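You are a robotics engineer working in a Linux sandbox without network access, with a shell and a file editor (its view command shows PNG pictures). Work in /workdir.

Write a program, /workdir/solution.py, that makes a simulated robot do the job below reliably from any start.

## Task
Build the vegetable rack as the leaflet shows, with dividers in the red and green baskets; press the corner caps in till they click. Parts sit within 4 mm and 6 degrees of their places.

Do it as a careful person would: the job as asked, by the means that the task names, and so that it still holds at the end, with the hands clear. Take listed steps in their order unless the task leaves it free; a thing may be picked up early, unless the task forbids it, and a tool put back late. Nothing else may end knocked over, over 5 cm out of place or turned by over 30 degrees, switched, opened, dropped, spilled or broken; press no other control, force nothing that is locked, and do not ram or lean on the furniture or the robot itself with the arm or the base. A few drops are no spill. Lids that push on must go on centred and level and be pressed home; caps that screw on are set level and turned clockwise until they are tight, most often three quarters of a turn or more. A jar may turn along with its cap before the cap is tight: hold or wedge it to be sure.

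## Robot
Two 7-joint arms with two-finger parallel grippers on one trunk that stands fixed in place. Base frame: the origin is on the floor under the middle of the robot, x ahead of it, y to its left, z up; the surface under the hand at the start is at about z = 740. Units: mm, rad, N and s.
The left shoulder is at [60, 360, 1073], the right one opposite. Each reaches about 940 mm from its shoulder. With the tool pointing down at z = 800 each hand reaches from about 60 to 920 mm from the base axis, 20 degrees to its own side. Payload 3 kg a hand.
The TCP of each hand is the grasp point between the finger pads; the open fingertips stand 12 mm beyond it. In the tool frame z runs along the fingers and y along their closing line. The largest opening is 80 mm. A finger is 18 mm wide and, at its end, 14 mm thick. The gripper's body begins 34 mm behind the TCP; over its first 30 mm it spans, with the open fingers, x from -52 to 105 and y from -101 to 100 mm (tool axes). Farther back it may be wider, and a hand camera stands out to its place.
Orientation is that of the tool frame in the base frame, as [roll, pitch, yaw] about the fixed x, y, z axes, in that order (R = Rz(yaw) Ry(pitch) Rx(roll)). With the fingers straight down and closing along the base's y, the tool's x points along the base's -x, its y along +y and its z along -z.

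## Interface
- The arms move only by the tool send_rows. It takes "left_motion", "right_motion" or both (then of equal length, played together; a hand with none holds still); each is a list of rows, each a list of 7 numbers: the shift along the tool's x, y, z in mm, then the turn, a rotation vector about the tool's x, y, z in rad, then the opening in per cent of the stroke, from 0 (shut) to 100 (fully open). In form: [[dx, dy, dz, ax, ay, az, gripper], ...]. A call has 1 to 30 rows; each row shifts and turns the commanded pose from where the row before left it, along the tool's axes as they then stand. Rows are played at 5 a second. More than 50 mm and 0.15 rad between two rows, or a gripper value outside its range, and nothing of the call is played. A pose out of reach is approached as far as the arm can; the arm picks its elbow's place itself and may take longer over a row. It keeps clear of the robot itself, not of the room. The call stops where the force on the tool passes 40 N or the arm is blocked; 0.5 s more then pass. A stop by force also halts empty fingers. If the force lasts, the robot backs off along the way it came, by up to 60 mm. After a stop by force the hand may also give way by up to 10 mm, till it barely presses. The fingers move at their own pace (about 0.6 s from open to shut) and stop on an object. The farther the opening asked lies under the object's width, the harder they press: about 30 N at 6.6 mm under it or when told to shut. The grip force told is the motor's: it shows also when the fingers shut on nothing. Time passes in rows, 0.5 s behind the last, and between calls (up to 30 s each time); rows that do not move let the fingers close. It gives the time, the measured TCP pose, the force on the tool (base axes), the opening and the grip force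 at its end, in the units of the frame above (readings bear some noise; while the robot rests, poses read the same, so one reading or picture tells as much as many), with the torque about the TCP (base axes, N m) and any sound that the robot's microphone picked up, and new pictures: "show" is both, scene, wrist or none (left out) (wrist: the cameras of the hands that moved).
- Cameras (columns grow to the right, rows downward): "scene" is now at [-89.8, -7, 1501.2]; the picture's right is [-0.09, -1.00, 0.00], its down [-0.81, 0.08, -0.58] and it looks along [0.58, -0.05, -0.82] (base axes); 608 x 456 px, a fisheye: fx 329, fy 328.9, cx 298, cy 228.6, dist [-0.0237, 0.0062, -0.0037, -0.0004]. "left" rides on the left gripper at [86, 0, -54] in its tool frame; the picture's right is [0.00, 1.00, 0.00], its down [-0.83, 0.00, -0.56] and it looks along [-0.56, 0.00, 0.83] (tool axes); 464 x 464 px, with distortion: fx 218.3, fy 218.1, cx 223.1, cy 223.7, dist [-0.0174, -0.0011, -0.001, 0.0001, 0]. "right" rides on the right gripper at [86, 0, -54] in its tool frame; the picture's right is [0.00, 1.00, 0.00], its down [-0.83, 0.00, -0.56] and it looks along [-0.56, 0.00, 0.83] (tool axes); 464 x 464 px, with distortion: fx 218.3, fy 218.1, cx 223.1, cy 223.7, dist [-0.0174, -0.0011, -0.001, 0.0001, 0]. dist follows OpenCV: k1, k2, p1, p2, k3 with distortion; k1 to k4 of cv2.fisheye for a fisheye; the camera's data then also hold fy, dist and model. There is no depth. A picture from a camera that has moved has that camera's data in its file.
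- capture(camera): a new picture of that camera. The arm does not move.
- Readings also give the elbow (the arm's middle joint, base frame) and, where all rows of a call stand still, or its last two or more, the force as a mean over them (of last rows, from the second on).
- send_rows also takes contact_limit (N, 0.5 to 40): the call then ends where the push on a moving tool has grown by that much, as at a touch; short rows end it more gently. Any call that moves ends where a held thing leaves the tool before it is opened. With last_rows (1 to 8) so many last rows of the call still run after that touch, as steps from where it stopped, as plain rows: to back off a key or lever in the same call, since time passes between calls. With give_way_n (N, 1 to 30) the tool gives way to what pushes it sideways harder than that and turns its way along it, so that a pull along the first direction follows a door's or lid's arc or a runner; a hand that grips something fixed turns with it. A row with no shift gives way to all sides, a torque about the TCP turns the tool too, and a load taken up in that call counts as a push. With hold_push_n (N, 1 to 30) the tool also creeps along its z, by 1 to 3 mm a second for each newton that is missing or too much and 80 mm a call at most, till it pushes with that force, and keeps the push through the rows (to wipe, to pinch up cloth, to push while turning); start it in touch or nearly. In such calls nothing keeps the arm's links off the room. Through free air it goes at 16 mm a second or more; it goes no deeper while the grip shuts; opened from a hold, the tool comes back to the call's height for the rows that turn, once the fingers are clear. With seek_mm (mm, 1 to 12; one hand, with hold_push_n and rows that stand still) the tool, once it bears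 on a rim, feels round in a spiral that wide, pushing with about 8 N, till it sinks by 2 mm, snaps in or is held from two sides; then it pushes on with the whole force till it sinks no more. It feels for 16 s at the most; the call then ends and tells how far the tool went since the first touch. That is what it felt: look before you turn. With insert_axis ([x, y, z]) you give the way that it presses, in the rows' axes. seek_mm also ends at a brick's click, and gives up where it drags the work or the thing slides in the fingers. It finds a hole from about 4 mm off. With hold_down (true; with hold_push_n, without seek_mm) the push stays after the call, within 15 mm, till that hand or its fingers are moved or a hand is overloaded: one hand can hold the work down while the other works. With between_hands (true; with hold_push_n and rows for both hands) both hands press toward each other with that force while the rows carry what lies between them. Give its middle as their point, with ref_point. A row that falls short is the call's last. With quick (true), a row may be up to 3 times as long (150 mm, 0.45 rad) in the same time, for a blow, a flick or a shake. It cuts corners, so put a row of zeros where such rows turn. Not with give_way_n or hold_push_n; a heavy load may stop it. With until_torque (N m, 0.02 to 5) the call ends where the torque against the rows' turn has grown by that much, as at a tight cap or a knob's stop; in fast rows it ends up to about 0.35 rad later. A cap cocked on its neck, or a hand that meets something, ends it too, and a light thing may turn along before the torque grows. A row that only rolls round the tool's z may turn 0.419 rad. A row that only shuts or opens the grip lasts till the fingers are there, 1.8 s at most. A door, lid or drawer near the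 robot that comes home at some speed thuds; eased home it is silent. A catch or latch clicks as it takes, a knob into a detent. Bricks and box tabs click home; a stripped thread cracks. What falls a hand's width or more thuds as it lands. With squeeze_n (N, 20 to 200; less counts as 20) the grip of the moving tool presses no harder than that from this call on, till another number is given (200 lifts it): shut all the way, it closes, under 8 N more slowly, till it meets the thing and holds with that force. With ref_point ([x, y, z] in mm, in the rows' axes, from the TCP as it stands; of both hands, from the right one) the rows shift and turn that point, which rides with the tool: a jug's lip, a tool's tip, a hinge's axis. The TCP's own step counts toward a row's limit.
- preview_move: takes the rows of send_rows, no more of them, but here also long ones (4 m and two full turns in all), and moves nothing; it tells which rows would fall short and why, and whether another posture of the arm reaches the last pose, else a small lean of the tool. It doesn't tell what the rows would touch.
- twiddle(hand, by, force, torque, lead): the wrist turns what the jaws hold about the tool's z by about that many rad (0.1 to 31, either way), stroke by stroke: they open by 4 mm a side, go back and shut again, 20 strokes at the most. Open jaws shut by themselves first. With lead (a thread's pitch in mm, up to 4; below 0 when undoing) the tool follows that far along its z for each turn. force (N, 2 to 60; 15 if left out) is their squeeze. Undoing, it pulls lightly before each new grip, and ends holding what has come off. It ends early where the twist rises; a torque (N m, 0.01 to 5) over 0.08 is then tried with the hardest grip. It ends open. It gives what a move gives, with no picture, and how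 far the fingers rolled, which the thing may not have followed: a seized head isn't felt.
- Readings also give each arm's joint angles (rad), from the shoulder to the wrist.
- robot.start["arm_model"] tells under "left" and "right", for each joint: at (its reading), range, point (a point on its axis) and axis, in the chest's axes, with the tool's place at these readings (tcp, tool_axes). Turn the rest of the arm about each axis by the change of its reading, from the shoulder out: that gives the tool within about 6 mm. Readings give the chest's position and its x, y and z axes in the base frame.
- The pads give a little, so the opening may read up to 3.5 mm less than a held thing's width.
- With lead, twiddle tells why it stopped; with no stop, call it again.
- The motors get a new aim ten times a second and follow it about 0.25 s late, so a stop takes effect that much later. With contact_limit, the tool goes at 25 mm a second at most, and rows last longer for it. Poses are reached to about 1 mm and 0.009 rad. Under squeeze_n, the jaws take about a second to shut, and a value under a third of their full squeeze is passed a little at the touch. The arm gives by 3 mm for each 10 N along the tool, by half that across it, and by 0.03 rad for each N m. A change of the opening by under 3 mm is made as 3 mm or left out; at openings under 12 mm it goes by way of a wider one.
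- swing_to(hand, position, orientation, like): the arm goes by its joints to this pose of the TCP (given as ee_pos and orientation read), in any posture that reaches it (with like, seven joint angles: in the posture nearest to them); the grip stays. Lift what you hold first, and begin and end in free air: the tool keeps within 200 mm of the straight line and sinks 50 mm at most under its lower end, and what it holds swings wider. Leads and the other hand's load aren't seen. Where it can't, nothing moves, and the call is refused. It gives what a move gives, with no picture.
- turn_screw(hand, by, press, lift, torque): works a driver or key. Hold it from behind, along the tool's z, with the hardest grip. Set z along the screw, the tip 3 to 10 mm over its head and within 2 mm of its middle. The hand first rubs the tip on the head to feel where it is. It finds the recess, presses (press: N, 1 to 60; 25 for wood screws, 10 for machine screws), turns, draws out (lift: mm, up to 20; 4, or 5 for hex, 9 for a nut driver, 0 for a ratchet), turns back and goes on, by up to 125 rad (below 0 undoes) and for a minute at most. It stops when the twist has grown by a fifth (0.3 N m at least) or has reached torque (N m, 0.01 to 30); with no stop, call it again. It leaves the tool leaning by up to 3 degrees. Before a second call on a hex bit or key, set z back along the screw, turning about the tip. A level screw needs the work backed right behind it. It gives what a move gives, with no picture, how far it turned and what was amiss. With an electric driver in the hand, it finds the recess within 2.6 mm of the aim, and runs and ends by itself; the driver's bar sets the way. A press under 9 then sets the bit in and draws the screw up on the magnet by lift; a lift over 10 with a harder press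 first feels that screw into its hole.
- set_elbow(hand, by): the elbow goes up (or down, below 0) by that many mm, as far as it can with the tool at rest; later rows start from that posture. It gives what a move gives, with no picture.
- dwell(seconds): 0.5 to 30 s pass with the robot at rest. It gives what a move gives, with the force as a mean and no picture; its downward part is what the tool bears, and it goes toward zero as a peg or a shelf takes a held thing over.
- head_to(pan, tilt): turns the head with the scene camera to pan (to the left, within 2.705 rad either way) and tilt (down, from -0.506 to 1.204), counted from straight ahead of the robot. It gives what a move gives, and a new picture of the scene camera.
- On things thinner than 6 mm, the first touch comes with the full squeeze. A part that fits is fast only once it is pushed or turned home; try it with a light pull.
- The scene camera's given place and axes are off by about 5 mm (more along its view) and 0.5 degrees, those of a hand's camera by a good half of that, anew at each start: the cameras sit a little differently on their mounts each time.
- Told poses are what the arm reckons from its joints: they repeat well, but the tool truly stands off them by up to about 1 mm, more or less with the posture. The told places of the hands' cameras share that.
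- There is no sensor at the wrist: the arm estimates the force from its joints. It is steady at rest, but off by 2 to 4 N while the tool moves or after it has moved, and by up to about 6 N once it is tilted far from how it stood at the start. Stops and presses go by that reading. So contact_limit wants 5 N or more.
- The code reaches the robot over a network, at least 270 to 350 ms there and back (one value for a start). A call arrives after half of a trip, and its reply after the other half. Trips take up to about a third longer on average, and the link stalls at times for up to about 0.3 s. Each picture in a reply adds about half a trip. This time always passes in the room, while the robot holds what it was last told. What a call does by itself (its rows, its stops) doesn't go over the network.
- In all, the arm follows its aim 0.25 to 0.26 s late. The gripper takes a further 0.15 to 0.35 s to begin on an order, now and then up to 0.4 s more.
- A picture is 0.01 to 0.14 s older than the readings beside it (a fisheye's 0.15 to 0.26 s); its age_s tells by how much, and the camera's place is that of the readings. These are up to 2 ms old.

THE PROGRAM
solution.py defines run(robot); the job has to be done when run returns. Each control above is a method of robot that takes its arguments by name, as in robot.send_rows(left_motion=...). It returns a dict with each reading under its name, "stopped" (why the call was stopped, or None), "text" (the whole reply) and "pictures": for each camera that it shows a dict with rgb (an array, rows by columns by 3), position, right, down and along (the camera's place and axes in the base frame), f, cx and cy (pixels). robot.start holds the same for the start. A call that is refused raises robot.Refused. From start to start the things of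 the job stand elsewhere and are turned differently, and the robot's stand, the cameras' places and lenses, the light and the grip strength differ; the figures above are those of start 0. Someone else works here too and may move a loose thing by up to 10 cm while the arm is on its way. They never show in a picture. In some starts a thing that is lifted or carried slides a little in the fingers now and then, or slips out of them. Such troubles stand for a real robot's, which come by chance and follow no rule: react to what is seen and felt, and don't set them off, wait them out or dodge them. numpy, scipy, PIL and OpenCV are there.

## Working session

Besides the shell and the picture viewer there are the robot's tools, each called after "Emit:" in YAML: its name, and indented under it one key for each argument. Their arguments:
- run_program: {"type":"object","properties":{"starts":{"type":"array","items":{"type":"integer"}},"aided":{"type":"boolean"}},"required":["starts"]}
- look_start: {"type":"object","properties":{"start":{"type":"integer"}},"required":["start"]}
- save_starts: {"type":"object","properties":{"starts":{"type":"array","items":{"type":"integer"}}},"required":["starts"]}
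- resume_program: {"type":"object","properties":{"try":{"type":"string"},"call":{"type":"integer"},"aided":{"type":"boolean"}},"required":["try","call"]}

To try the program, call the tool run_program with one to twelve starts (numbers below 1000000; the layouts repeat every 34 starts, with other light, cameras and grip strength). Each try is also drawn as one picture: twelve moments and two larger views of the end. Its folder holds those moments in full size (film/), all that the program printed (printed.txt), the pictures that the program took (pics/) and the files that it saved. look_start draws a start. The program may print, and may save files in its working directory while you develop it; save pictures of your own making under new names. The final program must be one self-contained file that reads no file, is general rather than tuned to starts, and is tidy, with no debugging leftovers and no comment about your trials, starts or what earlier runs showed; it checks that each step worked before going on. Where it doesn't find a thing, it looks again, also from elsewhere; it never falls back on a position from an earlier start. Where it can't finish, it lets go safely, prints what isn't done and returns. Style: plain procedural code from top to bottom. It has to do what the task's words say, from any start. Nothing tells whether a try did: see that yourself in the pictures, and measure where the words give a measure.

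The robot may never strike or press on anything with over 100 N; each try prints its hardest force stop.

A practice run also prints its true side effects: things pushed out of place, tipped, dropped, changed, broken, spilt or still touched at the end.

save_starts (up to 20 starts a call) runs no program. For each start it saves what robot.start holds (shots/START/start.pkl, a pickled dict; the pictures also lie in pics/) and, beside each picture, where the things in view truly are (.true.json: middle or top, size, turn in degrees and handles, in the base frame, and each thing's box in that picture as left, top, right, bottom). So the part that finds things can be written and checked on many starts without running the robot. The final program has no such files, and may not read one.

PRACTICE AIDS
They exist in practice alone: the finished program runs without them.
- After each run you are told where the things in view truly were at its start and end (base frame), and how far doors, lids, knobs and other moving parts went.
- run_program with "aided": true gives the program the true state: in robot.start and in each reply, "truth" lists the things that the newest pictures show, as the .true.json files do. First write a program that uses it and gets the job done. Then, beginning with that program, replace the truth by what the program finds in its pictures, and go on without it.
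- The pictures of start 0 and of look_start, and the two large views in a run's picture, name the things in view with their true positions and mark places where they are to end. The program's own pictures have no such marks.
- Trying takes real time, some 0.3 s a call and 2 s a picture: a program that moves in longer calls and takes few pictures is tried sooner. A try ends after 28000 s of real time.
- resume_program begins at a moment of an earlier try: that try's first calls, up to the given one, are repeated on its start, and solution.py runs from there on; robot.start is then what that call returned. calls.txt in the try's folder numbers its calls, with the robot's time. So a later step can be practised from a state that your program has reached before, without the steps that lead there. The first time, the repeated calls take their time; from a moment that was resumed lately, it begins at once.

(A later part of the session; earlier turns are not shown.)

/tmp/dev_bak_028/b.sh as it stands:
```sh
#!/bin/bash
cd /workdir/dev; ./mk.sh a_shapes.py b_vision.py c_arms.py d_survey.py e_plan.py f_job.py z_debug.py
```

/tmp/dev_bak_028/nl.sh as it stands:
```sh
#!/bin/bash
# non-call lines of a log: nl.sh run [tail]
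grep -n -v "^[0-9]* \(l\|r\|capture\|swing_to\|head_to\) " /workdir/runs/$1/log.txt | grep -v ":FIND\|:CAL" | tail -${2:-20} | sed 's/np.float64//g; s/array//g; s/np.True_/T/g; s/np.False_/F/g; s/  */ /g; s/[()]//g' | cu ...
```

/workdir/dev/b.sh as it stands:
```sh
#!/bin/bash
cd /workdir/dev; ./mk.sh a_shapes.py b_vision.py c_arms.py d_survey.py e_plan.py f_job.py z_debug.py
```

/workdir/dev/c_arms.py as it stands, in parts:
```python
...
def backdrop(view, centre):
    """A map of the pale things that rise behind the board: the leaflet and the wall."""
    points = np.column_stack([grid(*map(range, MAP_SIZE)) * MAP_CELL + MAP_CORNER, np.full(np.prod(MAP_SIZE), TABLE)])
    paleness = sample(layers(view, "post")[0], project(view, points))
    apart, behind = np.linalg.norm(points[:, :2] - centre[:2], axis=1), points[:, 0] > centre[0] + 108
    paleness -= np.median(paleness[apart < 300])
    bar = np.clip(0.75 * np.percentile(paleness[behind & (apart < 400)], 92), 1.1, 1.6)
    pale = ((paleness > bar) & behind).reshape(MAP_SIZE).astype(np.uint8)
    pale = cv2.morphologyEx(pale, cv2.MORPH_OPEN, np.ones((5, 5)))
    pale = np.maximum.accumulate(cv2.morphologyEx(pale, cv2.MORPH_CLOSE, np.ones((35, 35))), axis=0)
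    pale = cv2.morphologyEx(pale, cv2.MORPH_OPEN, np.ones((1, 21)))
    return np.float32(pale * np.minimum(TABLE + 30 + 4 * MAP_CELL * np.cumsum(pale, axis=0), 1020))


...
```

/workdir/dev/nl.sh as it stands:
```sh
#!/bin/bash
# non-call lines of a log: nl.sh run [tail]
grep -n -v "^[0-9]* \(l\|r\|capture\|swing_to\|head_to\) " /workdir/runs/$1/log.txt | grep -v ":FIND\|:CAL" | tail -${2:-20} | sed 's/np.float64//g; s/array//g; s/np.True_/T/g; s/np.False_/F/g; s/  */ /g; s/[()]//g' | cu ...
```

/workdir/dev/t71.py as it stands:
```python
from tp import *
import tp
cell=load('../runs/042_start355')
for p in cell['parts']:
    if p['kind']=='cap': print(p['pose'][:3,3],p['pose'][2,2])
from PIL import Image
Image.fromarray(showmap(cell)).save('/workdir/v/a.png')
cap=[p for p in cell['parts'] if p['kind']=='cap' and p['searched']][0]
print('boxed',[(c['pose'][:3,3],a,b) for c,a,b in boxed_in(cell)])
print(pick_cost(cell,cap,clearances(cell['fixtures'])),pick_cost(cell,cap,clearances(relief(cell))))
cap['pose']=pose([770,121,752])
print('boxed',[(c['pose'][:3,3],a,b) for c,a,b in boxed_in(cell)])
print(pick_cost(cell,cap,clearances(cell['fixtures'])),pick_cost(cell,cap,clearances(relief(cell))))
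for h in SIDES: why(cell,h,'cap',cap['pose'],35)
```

View /workdir/v/a.png

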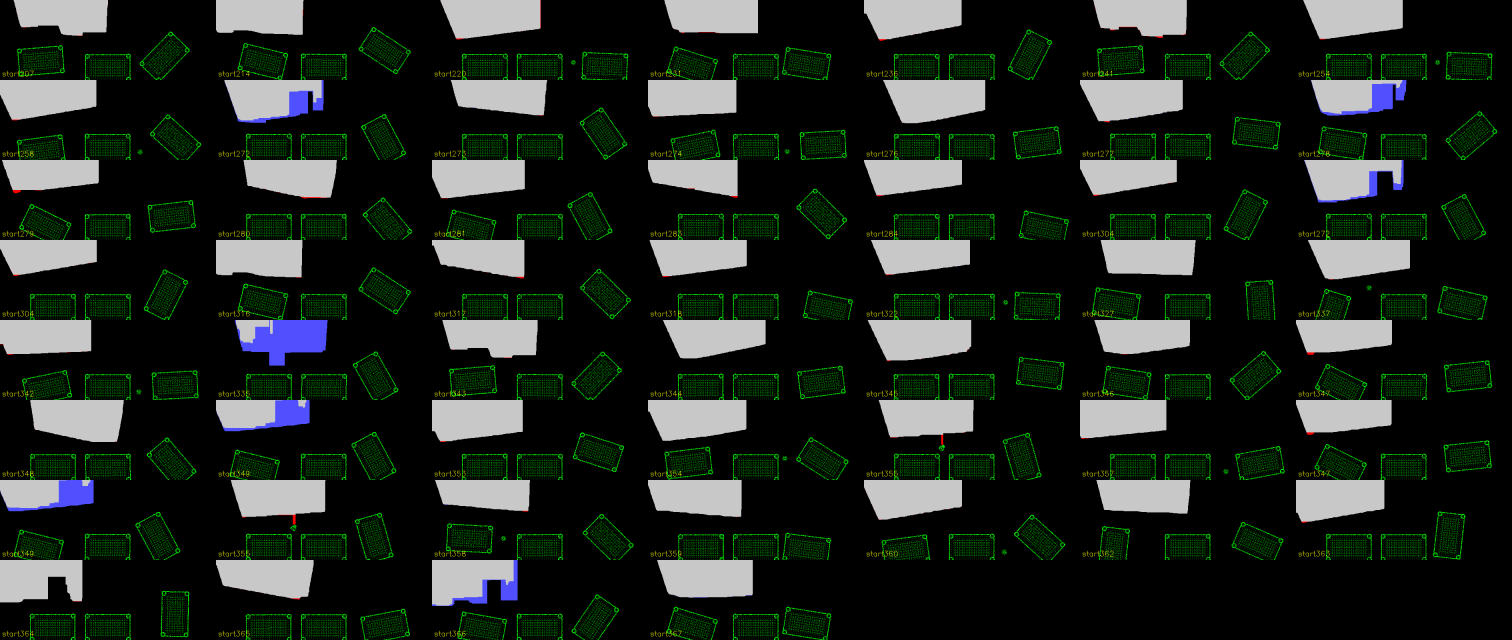

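```bash
cd /workdir/dev; sed -i 's/92), 1.1, 1.6)/92), 1.2, 1.6)/' c_arms.py; ./b.sh; python3 -c "import ast;ast.parse(open('/workdir/solution.py').read())"
```

```text
built
```

Emit:
run_program:
  starts: [355,370,371,372,373,374,375,376,377,378,379,380]
  aided: true

```text
start 355: the program ran to its end; ended at 1371 s after 438 calls; force stops 0; side effects: none; picture: runs/043_start355/film.png
truly, at the start (base frame, mm): yellow rack basket middle [670.0, 245.0, 777.0], turned -90.0 degrees; green rack basket middle [718.0, -282.0, 777.0], turned -164.0 degrees; rack post middle [535.0, 120.0, 800.0], turned -90.0 degrees; rack post middle [535.0, 185.0, 800.0], turned -90.0 degrees; rack post middle [465.0, 120.0, 800.0], turned -90.0 degrees; rack post middle [465.0, 185.0, 800.0], turned -90.0 degrees; rack post middle [535.0, -180.0, 800.0], turned -90.0 degrees; rack post middle [535.0, -245.0, 800.0], turned -90.0 degrees; rack post middle [465.0, -180.0, 800.0], turned -90.0 degrees; rack post middle [465.0, -245.0, 800.0], turned -90.0 degrees; basket divider middle [500.0, 45.0, 780.0], turned -90.0 degrees; basket divider middle [500.0, -5.0, 780.0], turned -90.0 degrees; basket divider middle [500.0, -55.0, 780.0], turned -90.0 degrees; basket divider middle [500.0, -105.0, 780.0], turned -90.0 degrees; corner cap middle [422.0, 155.0, 765.0], turned 116.0 degrees; corner cap middle [770.0, 121.0, 753.0], turned 68.0 degrees
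truly, at the end (base frame, mm): yellow rack basket middle [670.0, -30.0, 895.0], turned -90.0 degrees; green rack basket middle [671.0, -30.0, 1005.0], turned -90.0 degrees; rack post middle [612.0, 73.0, 840.0], turned -90.0 degrees; rack post middle [613.0, 73.0, 950.0], turned -75.0 degrees; rack post middle [729.0, 73.0, 950.0], turned -59.0 degrees; rack post middle [612.0, -133.0, 840.0], turned -90.0 degrees; rack post middle [728.0, -133.0, 840.0], turned -75.0 degrees; rack post middle [613.0, -133.0, 950.0], turned -89.0 degrees; basket divider middle [671.0, 6.0, 1012.0], turned -90.0 degrees; basket divider middle [669.0, 7.0, 792.0], turned -90.0 degrees; basket divider middle [671.0, -66.0, 1012.0], turned -90.0 degrees; corner cap middle [613.0, -133.0, 1032.0], turned 151.0 degrees; corner cap middle [770.0, 121.0, 753.0], turned 68.0 degrees; corner cap middle [729.0, -133.0, 1032.0], turned 144.0 degrees; corner cap middle [613.0, 73.0, 1032.0], turned 20.0 degrees
Trying again, as the left arm stopped: stopped in row 9 (left hand): the held thing left the tool; the commanded pose is now the measured one.
Trying again, as the cap needs a new grip.
Trying again, as the cap needs a new grip.
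Trying again, as the cap needs a new grip.
Stopped, as no grip gets a cap to its place. Not done: caps on the green basket.

start 370: the program ran to its end; ended at 757 s after 288 calls; force stops 0; side effects: none; picture: runs/043_start370/film.png
truly, at the start (base frame, mm): yellow rack basket middle [570.0, 245.0, 777.0], turned -90.0 degrees; green rack basket middle [671.0, -309.0, 776.0], turned -28.0 degrees; rack post middle [435.0, 120.0, 800.0], turned -90.0 degrees; rack post middle [435.0, 185.0, 800.0], turned -90.0 degrees; rack post middle [365.0, 120.0, 800.0], turned -90.0 degrees; rack post middle [365.0, 185.0, 800.0], turned -90.0 degrees; rack post middle [435.0, -180.0, 800.0], turned -90.0 degrees; rack post middle [435.0, -245.0, 800.0], turned -90.0 degrees; rack post middle [365.0, -180.0, 800.0], turned -90.0 degrees; rack post middle [365.0, -245.0, 800.0], turned -90.0 degrees; basket divider middle [400.0, 45.0, 780.0], turned -90.0 degrees; basket divider middle [400.0, -5.0, 780.0], turned -90.0 degrees; basket divider middle [400.0, -55.0, 780.0], turned -90.0 degrees; basket divider middle [400.0, -105.0, 780.0], turned -90.0 degrees; corner cap middle [330.0, 251.0, 765.0], turned 15.0 degrees; corner cap middle [430.0, 348.0, 765.0], turned -91.0 degrees
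truly, at the end (base frame, mm): yellow rack basket middle [571.0, -29.0, 895.0], turned -90.0 degrees; green rack basket middle [572.0, -29.0, 1005.0], turned 90.0 degrees; rack post middle [513.0, 74.0, 840.0], turned -90.0 degrees; rack post middle [513.0, 74.0, 950.0], turned -104.0 degrees; rack post middle [629.0, 74.0, 950.0], turned -76.0 degrees; rack post middle [513.0, -132.0, 840.0], turned -90.0 degrees; rack post middle [629.0, 74.0, 840.0], turned -75.0 degrees; rack post middle [513.0, -132.0, 950.0], turned -90.0 degrees; basket divider middle [572.0, 7.0, 1012.0], turned -90.0 degrees; basket divider middle [570.0, 7.0, 792.0], turned -90.0 degrees; basket divider middle [571.0, -65.0, 1012.0], turned -90.0 degrees; corner cap middle [630.0, 74.0, 1032.0], turned -15.0 degrees; corner cap middle [514.0, 74.0, 1032.0], turned 179.0 degrees; corner cap middle [630.0, -132.0, 1032.0], turned 56.0 degrees; corner cap middle [514.0, -132.0, 1032.0], turned 11.0 degrees; chai holder middle [430.0, 790.0, 749.0], turned -90.0 degrees
The rack is built; 4 clicks were heard.

start 371: the program ran to its end; ended at 943 s after 350 calls; force stops 0; side effects: none; picture: runs/043_start371/film.png
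truly, at the start (base frame, mm): yellow rack basket middle [486.0, 432.0, 777.0], turned -18.0 degrees; green rack basket middle [538.0, -224.0, 777.0], turned 77.0 degrees; rack post middle [385.0, 220.0, 800.0], turned -90.0 degrees; rack post middle [385.0, 285.0, 800.0], turned -90.0 degrees; rack post middle [315.0, 220.0, 800.0], turned -90.0 degrees; rack post middle [315.0, 285.0, 800.0], turned -90.0 degrees; rack post middle [385.0, -80.0, 800.0], turned -90.0 degrees; rack post middle [385.0, -145.0, 800.0], turned -90.0 degrees; rack post middle [315.0, -80.0, 800.0], turned -90.0 degrees; rack post middle [315.0, -145.0, 800.0], turned -90.0 degrees; basket divider middle [350.0, 145.0, 780.0], turned -90.0 degrees; basket divider middle [350.0, 95.0, 780.0], turned -90.0 degrees; basket divider middle [350.0, 45.0, 780.0], turned -90.0 degrees; basket divider middle [350.0, -5.0, 780.0], turned -90.0 degrees; corner cap middle [619.0, 244.0, 753.0], turned -96.0 degrees; corner cap middle [250.0, 135.0, 753.0], turned -9.0 degrees
truly, at the end (base frame, mm): yellow rack basket middle [519.0, 69.0, 895.0], turned -90.0 degrees; green rack basket middle [519.0, 70.0, 1005.0], turned 90.0 degrees; rack post middle [462.0, -34.0, 840.0], turned -105.0 degrees; rack post middle [578.0, -33.0, 840.0], turned -120.0 degrees; rack post middle [461.0, 172.0, 950.0], turned -89.0 degrees; rack post middle [461.0, 172.0, 840.0], turned -44.0 degrees; rack post middle [577.0, 173.0, 840.0], turned -59.0 degrees; rack post middle [462.0, -34.0, 950.0], turned -74.0 degrees; rack post middle [578.0, -34.0, 950.0], turned -89.0 degrees; basket divider middle [519.0, 106.0, 1012.0], turned -89.0 degrees; basket divider middle [519.0, 106.0, 792.0], turned -90.0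 degrees; basket divider middle [519.0, 34.0, 792.0], turned -90.0 degrees; basket divider middle [519.0, 33.0, 1012.0], turned -90.0 degrees; corner cap middle [577.0, 173.0, 1032.0], turned -51.0 degrees; corner cap middle [461.0, 172.0, 1032.0], turned -98.0 degrees; corner cap middle [462.0, -34.0, 1032.0], turned -92.0 degrees
Trying again, as the cap wasn't seen where it had been.
Trying again, as the cap needs a new grip.
The rack is built; 4 clicks were heard.

start 372: the program ran to its end; ended at 915 s after 348 calls; force stops 0; side effects: none; picture: runs/043_start372/film.png
truly, at the start (base frame, mm): yellow rack basket middle [570.0, 345.0, 777.0], turned -90.0 degrees; green rack basket middle [632.0, -219.0, 777.0], turned 153.0 degrees; rack post middle [435.0, 220.0, 800.0], turned -90.0 degrees; rack post middle [435.0, 285.0, 800.0], turned -90.0 degrees; rack post middle [365.0, 220.0, 800.0], turned -90.0 degrees; rack post middle [365.0, 285.0, 800.0], turned -90.0 degrees; rack post middle [435.0, -80.0, 800.0], turned -90.0 degrees; rack post middle [435.0, -145.0, 800.0], turned -90.0 degrees; rack post middle [365.0, -80.0, 800.0], turned -90.0 degrees; rack post middle [365.0, -145.0, 800.0], turned -90.0 degrees; basket divider middle [400.0, 145.0, 780.0], turned -90.0 degrees; basket divider middle [400.0, 95.0, 780.0], turned -90.0 degrees; basket divider middle [400.0, 45.0, 780.0], turned -90.0 degrees; basket divider middle [400.0, -5.0, 780.0], turned -90.0 degrees; corner cap middle [395.0, 415.0, 765.0], turned 105.0 degrees; corner cap middle [447.0, 391.0, 765.0], turned -14.0 degrees
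truly, at the end (base frame, mm): yellow rack basket middle [570.0, 66.0, 895.0], turned -89.0 degrees; green rack basket middle [570.0, 66.0, 1005.0], turned -89.0 degrees; rack post middle [511.0, 168.0, 950.0], turned -91.0 degrees; rack post middle [627.0, 170.0, 950.0], turned -135.0 degrees; rack post middle [513.0, -38.0, 950.0], turned -103.0 degrees; rack post middle [626.0, 170.0, 840.0], turned -101.0 degrees; rack post middle [510.0, 169.0, 840.0], turned -58.0 degrees; rack post middle [512.0, -37.0, 840.0], turned -89.0 degrees; basket divider middle [569.0, 101.0, 1012.0], turned -89.0 degrees; basket divider middle [570.0, 30.0, 792.0], turned -89.0 degrees; basket divider middle [571.0, 29.0, 1012.0], turned -89.0 degrees; corner cap middle [511.0, 168.0, 1032.0], turned 1.0 degrees; corner cap middle [627.0, 170.0, 1032.0], turned -102.0 degrees; corner cap middle [630.0, -36.0, 1032.0], turned -54.0 degrees; corner cap middle [514.0, -38.0, 1032.0], turned -121.0 degrees
Trying again, as the left arm stopped: stopped in row 4 (left hand): the held thing left the tool; the commanded pose is now the measured one.
Trying again, as the left arm stopped: stopped in row 4 (left hand): the held thing left the tool; the commanded pose is now the measured one.
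The rack is built; 4 clicks were heard.

start 373: the program ran to its end; ended at 1033 s after 374 calls; force stops 0; side effects: none; picture: runs/043_start373/film.png
truly, at the start (base frame, mm): yellow rack basket middle [564.0, 408.0, 777.0], turned 91.0 degrees; green rack basket middle [504.0, -227.0, 777.0], turned 87.0 degrees; rack post middle [385.0, 220.0, 800.0], turned -90.0 degrees; rack post middle [385.0, 285.0, 800.0], turned -90.0 degrees; rack post middle [315.0, 220.0, 800.0], turned -90.0 degrees; rack post middle [315.0, 285.0, 800.0], turned -90.0 degrees; rack post middle [385.0, -80.0, 800.0], turned -90.0 degrees; rack post middle [385.0, -145.0, 800.0], turned -90.0 degrees; rack post middle [315.0, -80.0, 800.0], turned -90.0 degrees; rack post middle [315.0, -145.0, 800.0], turned -90.0 degrees; basket divider middle [350.0, 145.0, 780.0], turned -90.0 degrees; basket divider middle [350.0, 95.0, 780.0], turned -90.0 degrees; basket divider middle [350.0, 45.0, 780.0], turned -90.0 degrees; basket divider middle [350.0, -5.0, 780.0], turned -90.0 degrees; corner cap middle [253.0, 365.0, 753.0], turned 96.0 degrees; corner cap middle [303.0, 398.0, 765.0], turned 83.0 degrees
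truly, at the end (base frame, mm): yellow rack basket middle [520.0, 69.0, 895.0], turned 90.0 degrees; green rack basket middle [521.0, 69.0, 1005.0], turned 91.0 degrees; rack post middle [461.0, 171.0, 840.0], turned -88.0 degrees; rack post middle [577.0, 172.0, 840.0], turned -104.0 degrees; rack post middle [462.0, 172.0, 950.0], turned -90.0 degrees; rack post middle [578.0, 172.0, 950.0], turned -120.0 degrees; rack post middle [463.0, -35.0, 840.0], turned -89.0 degrees; rack post middle [463.0, -35.0, 950.0], turned -75.0 degrees; rack post middle [579.0, -34.0, 950.0], turned -105.0 degrees; basket divider middle [520.0, 105.0, 1012.0], turned -90.0 degrees; basket divider middle [520.0, 105.0, 792.0], turned -90.0 degrees; basket divider middle [522.0, 33.0, 1012.0], turned -90.0 degrees; corner cap middle [580.0, -34.0, 1032.0], turned -22.0 degrees; corner cap middle [577.0, 172.0, 1032.0], turned 83.0 degrees; corner cap middle [461.0, 171.0, 1032.0], turned 40.0 degrees; corner cap middle [464.0, -35.0, 1032.0], turned -70.0 degrees
Trying again, as the cap wasn't seen where it had been.
Trying again, as the right arm stopped: stopped in row 14 (right hand): the held thing left the tool; the commanded pose is now the measured one.
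Trying again, as the cap needs a new grip.
The rack is built; 4 clicks were heard.

start 374: the program ran to its end; ended at 713 s after 277 calls; force stops 0; side effects: none; picture: runs/043_start374/film.png
truly, at the start (base frame, mm): yellow rack basket middle [520.0, 195.0, 777.0], turned -90.0 degrees; green rack basket middle [558.0, -379.0, 777.0], turned -152.0 degrees; rack post middle [385.0, 70.0, 800.0], turned -90.0 degrees; rack post middle [385.0, 135.0, 800.0], turned -90.0 degrees; rack post middle [315.0, 70.0, 800.0], turned -90.0 degrees; rack post middle [315.0, 135.0, 800.0], turned -90.0 degrees; rack post middle [385.0, -230.0, 800.0], turned -90.0 degrees; rack post middle [385.0, -295.0, 800.0], turned -90.0 degrees; rack post middle [315.0, -230.0, 800.0], turned -90.0 degrees; rack post middle [315.0, -295.0, 800.0], turned -90.0 degrees; basket divider middle [350.0, -5.0, 780.0], turned -90.0 degrees; basket divider middle [350.0, -55.0, 780.0], turned -90.0 degrees; basket divider middle [350.0, -105.0, 780.0], turned -90.0 degrees; basket divider middle [350.0, -155.0, 780.0], turned -90.0 degrees; corner cap middle [384.0, 305.0, 765.0], turned 124.0 degrees; corner cap middle [276.0, 280.0, 765.0], turned -112.0 degrees
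truly, at the end (base frame, mm): yellow rack basket middle [521.0, -80.0, 895.0], turned -90.0 degrees; green rack basket middle [522.0, -80.0, 1005.0], turned -90.0 degrees; rack post middle [463.0, 23.0, 840.0], turned -105.0 degrees; rack post middle [579.0, 24.0, 840.0], turned -90.0 degrees; rack post middle [464.0, 23.0, 950.0], turned -74.0 degrees; rack post middle [580.0, 23.0, 950.0], turned -90.0 degrees; rack post middle [463.0, -183.0, 840.0], turned -90.0 degrees; rack post middle [464.0, -183.0, 950.0], turned -90.0 degrees; basket divider middle [522.0, -44.0, 1012.0], turned -90.0 degrees; basket divider middle [520.0, -115.0, 792.0], turned -90.0 degrees; basket divider middle [523.0, -116.0, 1012.0], turned -90.0 degrees; corner cap middle [464.0, 23.0, 1032.0], turned 49.0 degrees; corner cap middle [580.0, 23.0, 1032.0], turned -142.0 degrees; corner cap middle [464.0, -183.0, 1032.0], turned -56.0 degrees; corner cap middle [580.0, -183.0, 1032.0], turned 23.0 degrees; chai holder middle [380.0, 740.0, 749.0], turned -90.0 degrees
The rack is built; 4 clicks were heard.

start 375: the program ran to its end; ended at 791 s after 300 calls; force stops 0; side effects: none; picture: runs/043_start375/film.png
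truly, at the start (base frame, mm): yellow rack basket middle [620.0, 295.0, 777.0], turned -90.0 degrees; green rack basket middle [691.0, -297.0, 777.0], turned -145.0 degrees; rack post middle [485.0, 170.0, 800.0], turned -90.0 degrees; rack post middle [485.0, 235.0, 800.0], turned -90.0 degrees; rack post middle [415.0, 170.0, 800.0], turned -90.0 degrees; rack post middle [415.0, 235.0, 800.0], turned -90.0 degrees; rack post middle [485.0, -130.0, 800.0], turned -90.0 degrees; rack post middle [485.0, -195.0, 800.0], turned -90.0 degrees; rack post middle [415.0, -130.0, 800.0], turned -90.0 degrees; rack post middle [415.0, -195.0, 800.0], turned -90.0 degrees; basket divider middle [450.0, 95.0, 780.0], turned -90.0 degrees; basket divider middle [450.0, 45.0, 780.0], turned -90.0 degrees; basket divider middle [450.0, -5.0, 780.0], turned -90.0 degrees; basket divider middle [450.0, -55.0, 780.0], turned -90.0 degrees; corner cap middle [352.0, 235.0, 753.0], turned 114.0 degrees; corner cap middle [485.0, 374.0, 765.0], turned 70.0 degrees
truly, at the end (base frame, mm): yellow rack basket middle [621.0, 21.0, 895.0], turned -90.0 degrees; green rack basket middle [622.0, 21.0, 1005.0], turned -90.0 degrees; rack post middle [563.0, 124.0, 840.0], turned -90.0 degrees; rack post middle [679.0, 123.0, 840.0], turned -90.0 degrees; rack post middle [564.0, 124.0, 950.0], turned -90.0 degrees; rack post middle [680.0, 123.0, 950.0], turned -90.0 degrees; rack post middle [562.0, -82.0, 840.0], turned -90.0 degrees; rack post middle [563.0, -82.0, 950.0], turned -105.0 degrees; basket divider middle [621.0, 57.0, 1012.0], turned -91.0 degrees; basket divider middle [621.0, 56.0, 792.0], turned -90.0 degrees; basket divider middle [621.0, -16.0, 792.0], turned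 -90.0 degrees; basket divider middle [622.0, -15.0, 1012.0], turned -90.0 degrees; corner cap middle [680.0, 123.0, 1032.0], turned 100.0 degrees; corner cap middle [564.0, 124.0, 1032.0], turned -82.0 degrees; corner cap middle [679.0, -83.0, 1032.0], turned -25.0 degrees; corner cap middle [563.0, -82.0, 1032.0], turned -166.0 degrees
Trying again, as the cap wasn't seen where it had been.
The rack is built; 4 clicks were heard.

start 376: the program ran to its end; ended at 815 s after 319 calls; force stops 0; side effects: none; picture: runs/043_start376/film.png
truly, at the start (base frame, mm): yellow rack basket middle [569.0, 272.0, 777.0], turned -78.0 degrees; green rack basket middle [583.0, -366.0, 777.0], turned 93.0 degrees; rack post middle [435.0, 120.0, 800.0], turned -90.0 degrees; rack post middle [435.0, 185.0, 800.0], turned -90.0 degrees; rack post middle [365.0, 120.0, 800.0], turned -90.0 degrees; rack post middle [365.0, 185.0, 800.0], turned -90.0 degrees; rack post middle [435.0, -180.0, 800.0], turned -90.0 degrees; rack post middle [435.0, -245.0, 800.0], turned -90.0 degrees; rack post middle [365.0, -180.0, 800.0], turned -90.0 degrees; rack post middle [365.0, -245.0, 800.0], turned -90.0 degrees; basket divider middle [400.0, 45.0, 780.0], turned -90.0 degrees; basket divider middle [400.0, -5.0, 780.0], turned -90.0 degrees; basket divider middle [400.0, -55.0, 780.0], turned -90.0 degrees; basket divider middle [400.0, -105.0, 780.0], turned -90.0 degrees; corner cap middle [391.0, 304.0, 765.0], turned -131.0 degrees; corner cap middle [403.0, 248.0, 765.0], turned 132.0 degrees
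truly, at the end (base frame, mm): yellow rack basket middle [571.0, -31.0, 895.0], turned -90.0 degrees; green rack basket middle [572.0, -31.0, 1005.0], turned 90.0 degrees; rack post middle [512.0, 72.0, 840.0], turned -90.0 degrees; rack post middle [513.0, 71.0, 950.0], turned -104.0 degrees; rack post middle [629.0, 72.0, 950.0], turned -75.0 degrees; rack post middle [514.0, -134.0, 840.0], turned -90.0 degrees; rack post middle [514.0, -135.0, 950.0], turned -104.0 degrees; basket divider middle [571.0, 4.0, 1012.0], turned -90.0 degrees; basket divider middle [571.0, -67.0, 792.0], turned -90.0 degrees; basket divider middle [571.0, -68.0, 1012.0], turned -90.0 degrees; corner cap middle [629.0, 72.0, 1032.0], turned 122.0 degrees; corner cap middle [513.0, 72.0, 1032.0], turned 12.0 degrees; corner cap middle [630.0, -134.0, 1032.0], turned 85.0 degrees; corner cap middle [514.0, -134.0, 1032.0], turned -2.0 degrees; chai holder middle [430.0, 790.0, 749.0], turned -90.0 degrees
Trying again, as the left arm stopped: stopped in row 8 (left hand): the held thing left the tool; the commanded pose is now the measured one.
The rack is built; 4 clicks were heard.

start 377: the program ran to its end; ended at 929 s after 338 calls; force stops 0; side effects: none; picture: runs/043_start377/film.png
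truly, at the start (base frame, mm): yellow rack basket middle [855.0, 355.0, 777.0], turned -85.0 degrees; green rack basket middle [874.0, -264.0, 777.0], turned 136.0 degrees; rack post middle [685.0, 170.0, 800.0], turned -90.0 degrees; rack post middle [685.0, 235.0, 800.0], turned -90.0 degrees; rack post middle [615.0, 170.0, 800.0], turned -90.0 degrees; rack post middle [615.0, 235.0, 800.0], turned -90.0 degrees; rack post middle [685.0, -130.0, 800.0], turned -90.0 degrees; rack post middle [685.0, -195.0, 800.0], turned -90.0 degrees; rack post middle [615.0, -130.0, 800.0], turned -90.0 degrees; rack post middle [615.0, -195.0, 800.0], turned -90.0 degrees; basket divider middle [650.0, 95.0, 780.0], turned -90.0 degrees; basket divider middle [650.0, 45.0, 780.0], turned -90.0 degrees; basket divider middle [650.0, -5.0, 780.0], turned -90.0 degrees; basket divider middle [650.0, -55.0, 780.0], turned -90.0 degrees; corner cap middle [739.0, 398.0, 765.0], turned 149.0 degrees; corner cap middle [640.0, 375.0, 765.0], turned 36.0 degrees
truly, at the end (base frame, mm): yellow rack basket middle [820.0, 19.0, 895.0], turned -90.0 degrees; green rack basket middle [819.0, 19.0, 1005.0], turned 90.0 degrees; rack post middle [762.0, 123.0, 840.0], turned -90.0 degrees; rack post middle [878.0, 123.0, 840.0], turned -30.0 degrees; rack post middle [762.0, 123.0, 950.0], turned -89.0 degrees; rack post middle [878.0, 122.0, 950.0], turned -90.0 degrees; rack post middle [762.0, -83.0, 840.0], turned -90.0 degrees; rack post middle [761.0, -83.0, 950.0], turned -90.0 degrees; basket divider middle [820.0, 55.0, 1012.0], turned -90.0 degrees; basket divider middle [821.0, 56.0, 792.0], turned -90.0 degrees; basket divider middle [819.0, -17.0, 1012.0], turned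 -90.0 degrees; corner cap middle [762.0, 123.0, 1032.0], turned -151.0 degrees; corner cap middle [877.0, -84.0, 1032.0], turned 62.0 degrees; corner cap middle [878.0, 122.0, 1032.0], turned 38.0 degrees; corner cap middle [761.0, -83.0, 1032.0], turned -150.0 degrees
Trying again, as the cap wasn't seen where it had been.
Trying again, as the cap needs a new grip.
The rack is built; 4 clicks were heard.

start 378: the program ran to its end; ended at 932 s after 349 calls; force stops 0; side effects: none; picture: runs/043_start378/film.png
truly, at the start (base frame, mm): yellow rack basket middle [520.0, 345.0, 777.0], turned -90.0 degrees; green rack basket middle [546.0, -257.0, 777.0], turned 98.0 degrees; rack post middle [385.0, 220.0, 800.0], turned -90.0 degrees; rack post middle [385.0, 285.0, 800.0], turned -90.0 degrees; rack post middle [315.0, 220.0, 800.0], turned -90.0 degrees; rack post middle [315.0, 285.0, 800.0], turned -90.0 degrees; rack post middle [385.0, -80.0, 800.0], turned -90.0 degrees; rack post middle [385.0, -145.0, 800.0], turned -90.0 degrees; rack post middle [315.0, -80.0, 800.0], turned -90.0 degrees; rack post middle [315.0, -145.0, 800.0], turned -90.0 degrees; basket divider middle [350.0, 145.0, 780.0], turned -90.0 degrees; basket divider middle [350.0, 95.0, 780.0], turned -90.0 degrees; basket divider middle [350.0, 45.0, 780.0], turned -90.0 degrees; basket divider middle [350.0, -5.0, 780.0], turned -90.0 degrees; corner cap middle [271.0, 224.0, 765.0], turned -70.0 degrees; corner cap middle [303.0, 441.0, 765.0], turned -17.0 degrees
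truly, at the end (base frame, mm): yellow rack basket middle [520.0, 70.0, 895.0], turned -90.0 degrees; green rack basket middle [521.0, 71.0, 1005.0], turned 90.0 degrees; rack post middle [462.0, 173.0, 840.0], turned -95.0 degrees; rack post middle [463.0, 174.0, 950.0], turned -90.0 degrees; rack post middle [579.0, 173.0, 950.0], turned 40.0 degrees; rack post middle [461.0, -32.0, 840.0], turned -75.0 degrees; rack post middle [462.0, -32.0, 950.0], turned -60.0 degrees; basket divider middle [522.0, 107.0, 1012.0], turned -90.0 degrees; basket divider middle [519.0, 106.0, 792.0], turned -90.0 degrees; basket divider middle [520.0, 34.0, 792.0], turned -90.0 degrees; basket divider middle [521.0, 34.0, 1012.0], turned -90.0 degrees; corner cap middle [579.0, 173.0, 1032.0], turned -55.0 degrees; corner cap middle [463.0, 174.0, 1032.0], turned -167.0 degrees; corner cap middle [463.0, -32.0, 1032.0], turned -157.0 degrees; corner cap middle [579.0, -33.0, 1032.0], turned -156.0 degrees
Trying again, as the left arm stopped: stopped in row 7 (left hand): the held thing left the tool; the commanded pose is now the measured one.
Trying again, as the left arm stopped: stopped in row 5 (left hand): the held thing left the tool; the commanded pose is now the measured one.
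The rack is built; 4 clicks were heard.

start 379: the program ran to its end; ended at 775 s after 302 calls; force stops 0; side effects: none; picture: runs/043_start379/film.png
truly, at the start (base frame, mm): yellow rack basket middle [520.0, 345.0, 777.0], turned -90.0 degrees; green rack basket middle [591.0, -272.0, 777.0], turned 83.0 degrees; rack post middle [385.0, 220.0, 800.0], turned -90.0 degrees; rack post middle [385.0, 285.0, 800.0], turned -90.0 degrees; rack post middle [315.0, 220.0, 800.0], turned -90.0 degrees; rack post middle [315.0, 285.0, 800.0], turned -90.0 degrees; rack post middle [385.0, -80.0, 800.0], turned -90.0 degrees; rack post middle [385.0, -145.0, 800.0], turned -90.0 degrees; rack post middle [315.0, -80.0, 800.0], turned -90.0 degrees; rack post middle [315.0, -145.0, 800.0], turned -90.0 degrees; basket divider middle [350.0, 145.0, 780.0], turned -90.0 degrees; basket divider middle [350.0, 95.0, 780.0], turned -90.0 degrees; basket divider middle [350.0, 45.0, 780.0], turned -90.0 degrees; basket divider middle [350.0, -5.0, 780.0], turned -90.0 degrees; corner cap middle [422.0, 339.0, 765.0], turned -16.0 degrees; corner cap middle [254.0, 150.0, 753.0], turned -124.0 degrees
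truly, at the end (base frame, mm): yellow rack basket middle [520.0, 69.0, 895.0], turned -90.0 degrees; green rack basket middle [521.0, 70.0, 1005.0], turned 90.0 degrees; rack post middle [462.0, 172.0, 840.0], turned -89.0 degrees; rack post middle [578.0, 172.0, 840.0], turned -105.0 degrees; rack post middle [462.0, 172.0, 950.0], turned -90.0 degrees; rack post middle [579.0, 173.0, 950.0], turned -120.0 degrees; rack post middle [462.0, -34.0, 840.0], turned -74.0 degrees; rack post middle [463.0, -33.0, 950.0], turned -75.0 degrees; basket divider middle [521.0, 106.0, 1012.0], turned -89.0 degrees; basket divider middle [520.0, 105.0, 792.0], turned -90.0 degrees; basket divider middle [519.0, 33.0, 792.0], turned -90.0 degrees; basket divider middle [521.0, 33.0, 1012.0], turned -90.0 degrees; corner cap middle [463.0, 172.0, 1032.0], turned -121.0 degrees; corner cap middle [579.0, -33.0, 1032.0], turned 146.0 degrees; corner cap middle [579.0, 173.0, 1032.0], turned 33.0 degrees; corner cap middle [463.0, -34.0, 1032.0], turned 54.0 degrees
Trying again, as the left arm stopped: stopped in row 9 (left hand): the held thing left the tool; the commanded pose is now the measured one.
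The rack is built; 4 clicks were heard.

start 380: the program ran to its end; ended at 830 s after 308 calls; force stops 0; side effects: none; picture: runs/043_start380/film.png
truly, at the start (base frame, mm): yellow rack basket middle [645.0, 225.0, 777.0], turned -99.0 degrees; green rack basket middle [680.0, -418.0, 777.0], turned -50.0 degrees; rack post middle [485.0, 70.0, 800.0], turned -90.0 degrees; rack post middle [485.0, 135.0, 800.0], turned -90.0 degrees; rack post middle [415.0, 70.0, 800.0], turned -90.0 degrees; rack post middle [415.0, 135.0, 800.0], turned -90.0 degrees; rack post middle [485.0, -230.0, 800.0], turned -90.0 degrees; rack post middle [485.0, -295.0, 800.0], turned -90.0 degrees; rack post middle [415.0, -230.0, 800.0], turned -90.0 degrees; rack post middle [415.0, -295.0, 800.0], turned -90.0 degrees; basket divider middle [450.0, -5.0, 780.0], turned -90.0 degrees; basket divider middle [450.0, -55.0, 780.0], turned -90.0 degrees; basket divider middle [450.0, -105.0, 780.0], turned -90.0 degrees; basket divider middle [450.0, -155.0, 780.0], turned -90.0 degrees; corner cap middle [372.0, 154.0, 765.0], turned -1.0 degrees; corner cap middle [439.0, 309.0, 765.0], turned 63.0 degrees
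truly, at the end (base frame, mm): yellow rack basket middle [621.0, -80.0, 895.0], turned -89.0 degrees; green rack basket middle [621.0, -79.0, 1005.0], turned 90.0 degrees; rack post middle [562.0, 23.0, 840.0], turned -104.0 degrees; rack post middle [678.0, 24.0, 840.0], turned 27.0 degrees; rack post middle [562.0, 23.0, 950.0], turned -89.0 degrees; rack post middle [678.0, 24.0, 950.0], turned -74.0 degrees; rack post middle [563.0, -183.0, 840.0], turned -89.0 degrees; rack post middle [563.0, -183.0, 950.0], turned -90.0 degrees; basket divider middle [620.0, -43.0, 1012.0], turned -90.0 degrees; basket divider middle [620.0, -116.0, 792.0], turned -90.0 degrees; basket divider middle [620.0, -115.0, 1012.0], turned -89.0 degrees; corner cap middle [562.0, 23.0, 1032.0], turned -63.0 degrees; corner cap middle [678.0, 24.0, 1032.0], turned 63.0 degrees; corner cap middle [679.0, -182.0, 1032.0], turned 93.0 degrees; corner cap middle [563.0, -183.0, 1032.0], turned -62.0 degrees; chai holder middle [480.0, 740.0, 749.0], turned -90.0 degrees
Trying again, as the right arm stopped: stopped in row 4 (right hand): the held thing left the tool; the commanded pose is now the measured one.
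The rack is built; 4 clicks were heard.
```

```bash
cd /workdir/dev; ./nl.sh 043_start355 400 200 | grep -E "NOTE|PLAN|HITCH|PREV" | awk 'NR<=22 || /cap/' | cut -c1-170 | head -48; sed -i 's/042_start355/043_start355/; /^from PIL/d; /showmap/d' t71.py; python3 t71.py
```

```text
64:NOTE search cap [779.17 125.75 752. ] [0.61, [769.97, 120.95, 761.38], -1.0, T, 0.6, [770.13, 120.94, 761.04], -1.0, T, 0.6, [770.19, 120.99, 760.95], -1.0, T]
71:NOTE search cap [769.97 120.95 761.38] [0.57, [770.26, 121.16, 760.45], -0.96, T, 0.56, [770.2 , 121.14, 760.39], -0.96, T, 0.55, [770.13, 121.05, 761.19], -0.98, T]
78:NOTE search cap [689.46 260.52 752. ] [0.57, [773.07, 118.38, 756.17], 0.16, T, 0.57, [772.38, 119.2 , 756.97], 0.12, T, 0.57, [772.08, 119.34, 757.31], 0.12, T]
85:NOTE search cap [773.07 118.38 756.17] [0.54, [769.75, 120.82, 760.39], -0.96, T, 0.53, [769.04, 120.48, 761.61], -0.97, T, 0.53, [769.46, 120.78, 760.9 ], -0.96, T]
93:NOTE search cap [689.46 -29.48 752. ] [0.72, [769.32, 121.06, 752.2 ], 1.0, T, 0.57, [768.77, 118.83, 762.44], -0.91, T, 0.57, [769.73, 121.43, 751.66], 1.0, T]
101:NOTE search cap [769.32 121.06 752.2 ] [0.46, [776.79, 119.55, 750.95], 0.47, T, 0.45, [772.42, 125.49, 754.08], 0.38, T, 0.42, [769.95, 122.29, 751.77], 0.97, T]
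108:NOTE search cap [479.46 260.52 752. ] [0.29, [528.22, 354.41, 898.19], 0.64, F, 0.28, [527.11, 353.05, 898.95], 0.63, F, 0.28, [531.53, 358.03, 896.58], 0.63, F]
116:NOTE search cap [479.46 -29.48 752. ] [0.48, [531.17, 116.18, 776.51], -0.0, T, 0.2, [ 566.58, -104.53, 779.01], -1.0, T, 0.19, [ 592.79, -130.4 , 751.7 ], -0.99, F]
125:NOTE search cap [531.17 116.18 776.51] [-0.07, [531.51, 119.88, 829.92], -0.4, T, -0.13, [532.2 , 118.23, 826.96], -0.4, T, -0.17, [529.57, 119.28, 826.88], -0.86, T]
134:NOTE search cap [ 689.46 -319.48 752. ] [0.47, [ 623.27, -253.57, 762.98], 0.47, T, 0.41, [ 652.9 , -247.74, 764.41], 0.0, T, 0.23, [ 622.31, -254.68, 764.02], 0.5, T
141:NOTE search cap [ 623.27 -253.57 762.98] [0.22, [ 673.12, -241.76, 759.36], -0.65, T, 0.11, [ 656.42, -247.5 , 758.71], 0.37, T, 0.1, [ 662.79, -244.6 , 757.16], -0.5
148:NOTE search cap [ 479.46 -319.48 752. ] [0.3, [ 379.32, -400.12, 776.45], 0.0, F, 0.3, [ 374.58, -433.5 , 776.49], -0.0, F, 0.25, [ 593.83, -261.19, 765.33], -0.21, T
149:NOTE found cap 0.57 [770.26 121.16 760.45] -0.96 | err [ 0.63 -0.06 6.01] tilt 17/0
150:PLAN divider right 4.4 [499.43 -54.33 780.24] [669.46 -65.78 792. ] [ 0.61 0. -0. 0.45 0. 0. ] [0. 0. 7.]
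168:PLAN divider right 5.0 [499.67 -5.13 780.36] [669.6 6.38 792. ] [ 0.68 -0. -0. 0.54 0. 0. ] [0. 0. 7.]
186:PLAN post right 3.9 [ 534.66 -179.55 800.07] [ 611.49 -132.9 840. ] [-0.42 0. -0. -0.39 0. 0. ] [ 0. 0. 19.]
203:PLAN post right 4.7 [ 534.74 -244.67 799.96] [ 727.07 -132.7 840. ] [-0.29 -0. -0. -0.45 0. 0. ] [ 0. 0. 19.]
220:PLAN post left 4.7 [535.18 119.91 800.27] [611.52 73.74 840. ] [-0.32 0. 0. -0.31 0. 0. ] [ 0. 0. 19.]
238:PLAN post left 4.8 [535.18 184.85 800.33] [727.76 72.94 840. ] [-0.43 0. 0. -0.38 0. 0. ] [ 0. 0. 19.]
255:PLAN yellow left 3.5 [669.73 244.69 802.97] [669.75 -29.97 920. ] [-1.36 0. -0. -0.95 0. 0. ] [ 0. 66.2 -24. ]
271:PLAN post left 5.0 [464.69 120.08 800.16] [611.83 73.08 950. ] [-0.51 -0. 0. -0.31 0. 0. ] [ 0. 0. 19.]
288:PLAN post right 5.4 [ 464.44 -179.64 800.11] [ 611.49 -133.24 950. ] [-0.37 -0. -0. -0.4 0. 0. ] [ 0. 0. 19.]
423:PLAN cap left inf [770.26 121.16 760.45] [ 728.26 -132.97 1030. ] [ 0.8 -1.38 0.73 2.21 1.2 0.89] [-1.99 0. 11.83]
424:PLAN cap left inf [770.26 121.16 760.45] [ 500.18 -280.02 763. ] [ 0.8 -1.38 0.73 0.96 0.34 -0.24] [-1.99 0. 11.83]
425:PLAN cap left inf [770.26 121.16 760.45] [ 420. -30.02 1020. ] [ 1.09 -0.06 -0.28 -2.69 1.41 0.68] [ 0. 0. -14.]
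426:PLAN cap right 0.6 [421.79 155.44 764.19] [ 612.26 -133.06 1030. ] [-0.61 0. -0. -1.71 0. 0. ] [-0. -0. 14.]
445:PLAN cap left inf [770.26 121.16 760.45] [ 727.43 -131.96 1030. ] [ 0.8 -1.38 0.73 2.21 1.2 0.89] [-1.99 0. 11.83]
446:PLAN cap left inf [770.26 121.16 760.45] [ 499.28 -279.04 763. ] [ 0.8 -1.38 0.73 0.96 0.34 -0.24] [-1.99 0. 11.83]
447:PLAN cap left inf [770.26 121.16 760.45] [ 420. -29.04 1020. ] [ 1.09 -0.06 -0.28 -2.69 1.42 0.68] [ 0. 0. -14.]
448:PLAN cap right 13.1 [ 456.63 -298.48 764.1 ] [ 727.43 -131.96 1030. ] [-1.68 0. 0. -0.46 0. 0. ] [ 0. -0. 14.]
467:PLAN cap left inf [770.26 121.16 760.45] [ 727.51 73.53 1030. ] [ 0.8 -1.38 0.73 1.98 1.38 0.6 ] [-1.99 0. 11.83]
468:PLAN cap left inf [770.26 121.16 760.45] [ 499.68 -279.56 763. ] [ 0.8 -1.38 0.73 0.96 0.34 -0.24] [-1.99 0. 11.83]
469:PLAN cap left inf [770.26 121.16 760.45] [ 420. -29.56 1020. ] [ 1.09 -0.06 -0.28 -2.69 1.42 0.68] [ 0. 0. -14.]
470:PLAN cap right 22.5 [ 461.55 -384.95 763.96] [ 611.51 73.34 1030. ] [-0.32 0. 0. -0.38 0. 0. ] [-0. -0. 14.]
489:PLAN cap left inf [770.26 121.16 760.45] [ 727.85 72.99 1030. ] [ 0.8 -1.38 0.73 1.98 1.38 0.6 ] [-1.99 0. 11.83]
490:PLAN cap left inf [770.26 121.16 760.45] [ 499.94 -385.06 763. ] [ 0.8 -1.38 0.73 1.03 0.36 -0.22] [-1.99 0. 11.83]
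491:PLAN cap left inf [770.26 121.16 760.45] [ 420. -30.06 1020. ] [ 1.09 -0.06 -0.28 -2.69 1.41 0.68] [ 0. 0. -14.]
492:PLAN cap left inf [770.26 121.16 760.45] [ 727.85 72.99 1030. ] [ 0.8 -1.38 0.73 1.98 1.38 0.6 ] [-1.99 0. 11.83]
493:PLAN cap left inf [770.26 121.16 760.45] [ 727.85 72.99 1030. ] [ 0.8 -1.38 0.73 1.98 1.38 0.6 ] [-1.99 0. 11.83]
494:PLAN cap left inf [770.26 121.16 760.45] [ 499.94 -385.06 763. ] [ 0.8 -1.38 0.73 1.03 0.36 -0.22] [-1.99 0. 11.83]
495:PLAN cap left inf [770.26 121.16 760.45] [ 420. -30.06 1020. ] [ 1.09 -0.06 -0.28 -2.69 1.41 0.68] [ 0. 0. -14.]
510:NOTE search cap [770.26 121.16 752. ] [0.69, [770.57, 117.03, 755.23], -1.0, T, 0.62, [769.96, 120.28, 749.54], 1.0, T, 0.61, [770.24, 120.53, 749.71], 1.0, T]
517:NOTE search cap [770.57 117.03 755.23] [0.65, [770.98, 117.65, 755.08], -1.0, T, 0.61, [769.16, 119.82, 749.08], 1.0, T, 0.6, [769.25, 119.05, 748.92], 0.99, T]
524:NOTE search cap [690. 259.97 752. ] [0.77, [769.32, 121.06, 751.81], 1.0, T, 0.67, [770.54, 119.56, 749.73], 1.0, T, 0.67, [770.66, 119.37, 749.54], 1.0, T]
531:NOTE search cap [769.32 121.06 751.81] [0.7, [770.48, 117.46, 755.26], -1.0, T, 0.62, [768.99, 119.51, 748.96], 0.99, T, 0.61, [769.11, 119.68, 749.05], 0.99, T]
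532:NOTE found cap 0.71 [769.32 121.06 751.81] 1.0 | err [-0.68 0.06 0.31] tilt 0/0
533:PLAN cap left inf [769.32 121.06 751.81] [ 728.24 72.83 1030. ] [ 0.33 0.48 -1.42 1.98 1.38 0.59] [-1.99 0. 11.83]
534:PLAN cap left inf [769.32 121.06 751.81] [ 500. -385.03 763. ] [ 0.33 0.48 -1.42 1.03 0.36 -0.22] [-1.99 0. 11.83]
[421.79 155.44 764.19] 0.9999999858384174
[ 461.55 -384.95  763.96] 0.9999999816871342
[ 456.63 -298.48  764.1 ] 0.9999999320746233
[770.26 121.16 760.45] -0.9580977128969379
boxed []
inf inf
boxed [(array([770., 121., 752.]), np.float64(4.1172084286553225), np.float64(inf))]
0.3009728788998914 4.1172084286553225
left True turn 0 grip 10 roll 0.32 lean [ 0. -0.] strain/floor/fing/hand/arm [ -43.3  -13.  -754.    -9.1 -108. ]
left True turn 1 grip 10 roll 0.59 lean [ 0. -0.] strain/floor/fing/hand/arm [ -43.3  -13.  -754.     3.  -108. ]
left True turn 0 grip 9 roll 0.32 lean [ 0.05 -0.14] strain/floor/fing/hand/arm [ -69.4  -13.  -754.     6.   -89.8]
left True turn 23 grip 9 roll 0.06 lean [ 0.01 -0.15] strain/floor/fing/hand/arm [ -70.8  -13.  -754.    11.9  -91.2]
left True turn 1 grip 9 roll 0.59 lean [ 0.08 -0.12] strain/floor/fing/hand/arm [ -66.2  -13.  -754.    13.1  -89.6]
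left True turn 12 grip 13 roll -2.82 lean [ 0.14 -0.43] strain/floor/fing/hand/arm [-109.1  -13.  -754.    18.5   -1.8]
right True turn 12 grip 13 roll -2.55 lean [-0.25 -0.37] strain/floor/fing/hand/arm [   4.5  -13.  -754.    18.5   -1.7]
right True turn 13 grip 13 roll -2.81 lean [-0.15 -0.43] strain/floor/fing/hand/arm [ -3.5 -13.   21.   14.4  -2.1]
right True turn 12 grip 21 roll -2.54 lean [-0.25 -0.37] strain/floor/fing/hand/arm [  1.9 -13.   18.6  18.5  -1.7]
right True turn 13 grip 21 roll -2.81 lean [-0.15 -0.42] strain/floor/fing/hand/arm [ -6.5 -13.   21.   20.6  -1.9]
right True turn 0 grip 8 roll 0.60 lean [-0.17 -0.25] strain/floor/fing/hand/arm [  20.9  -13.  -754.    22.1  -30.4]
right True turn 0 grip 7 roll 0.60 lean [-0.25 -0.37] strain/floor/fing/hand/arm [   4.5  -13.  -754.    38.8   -1.7]
```

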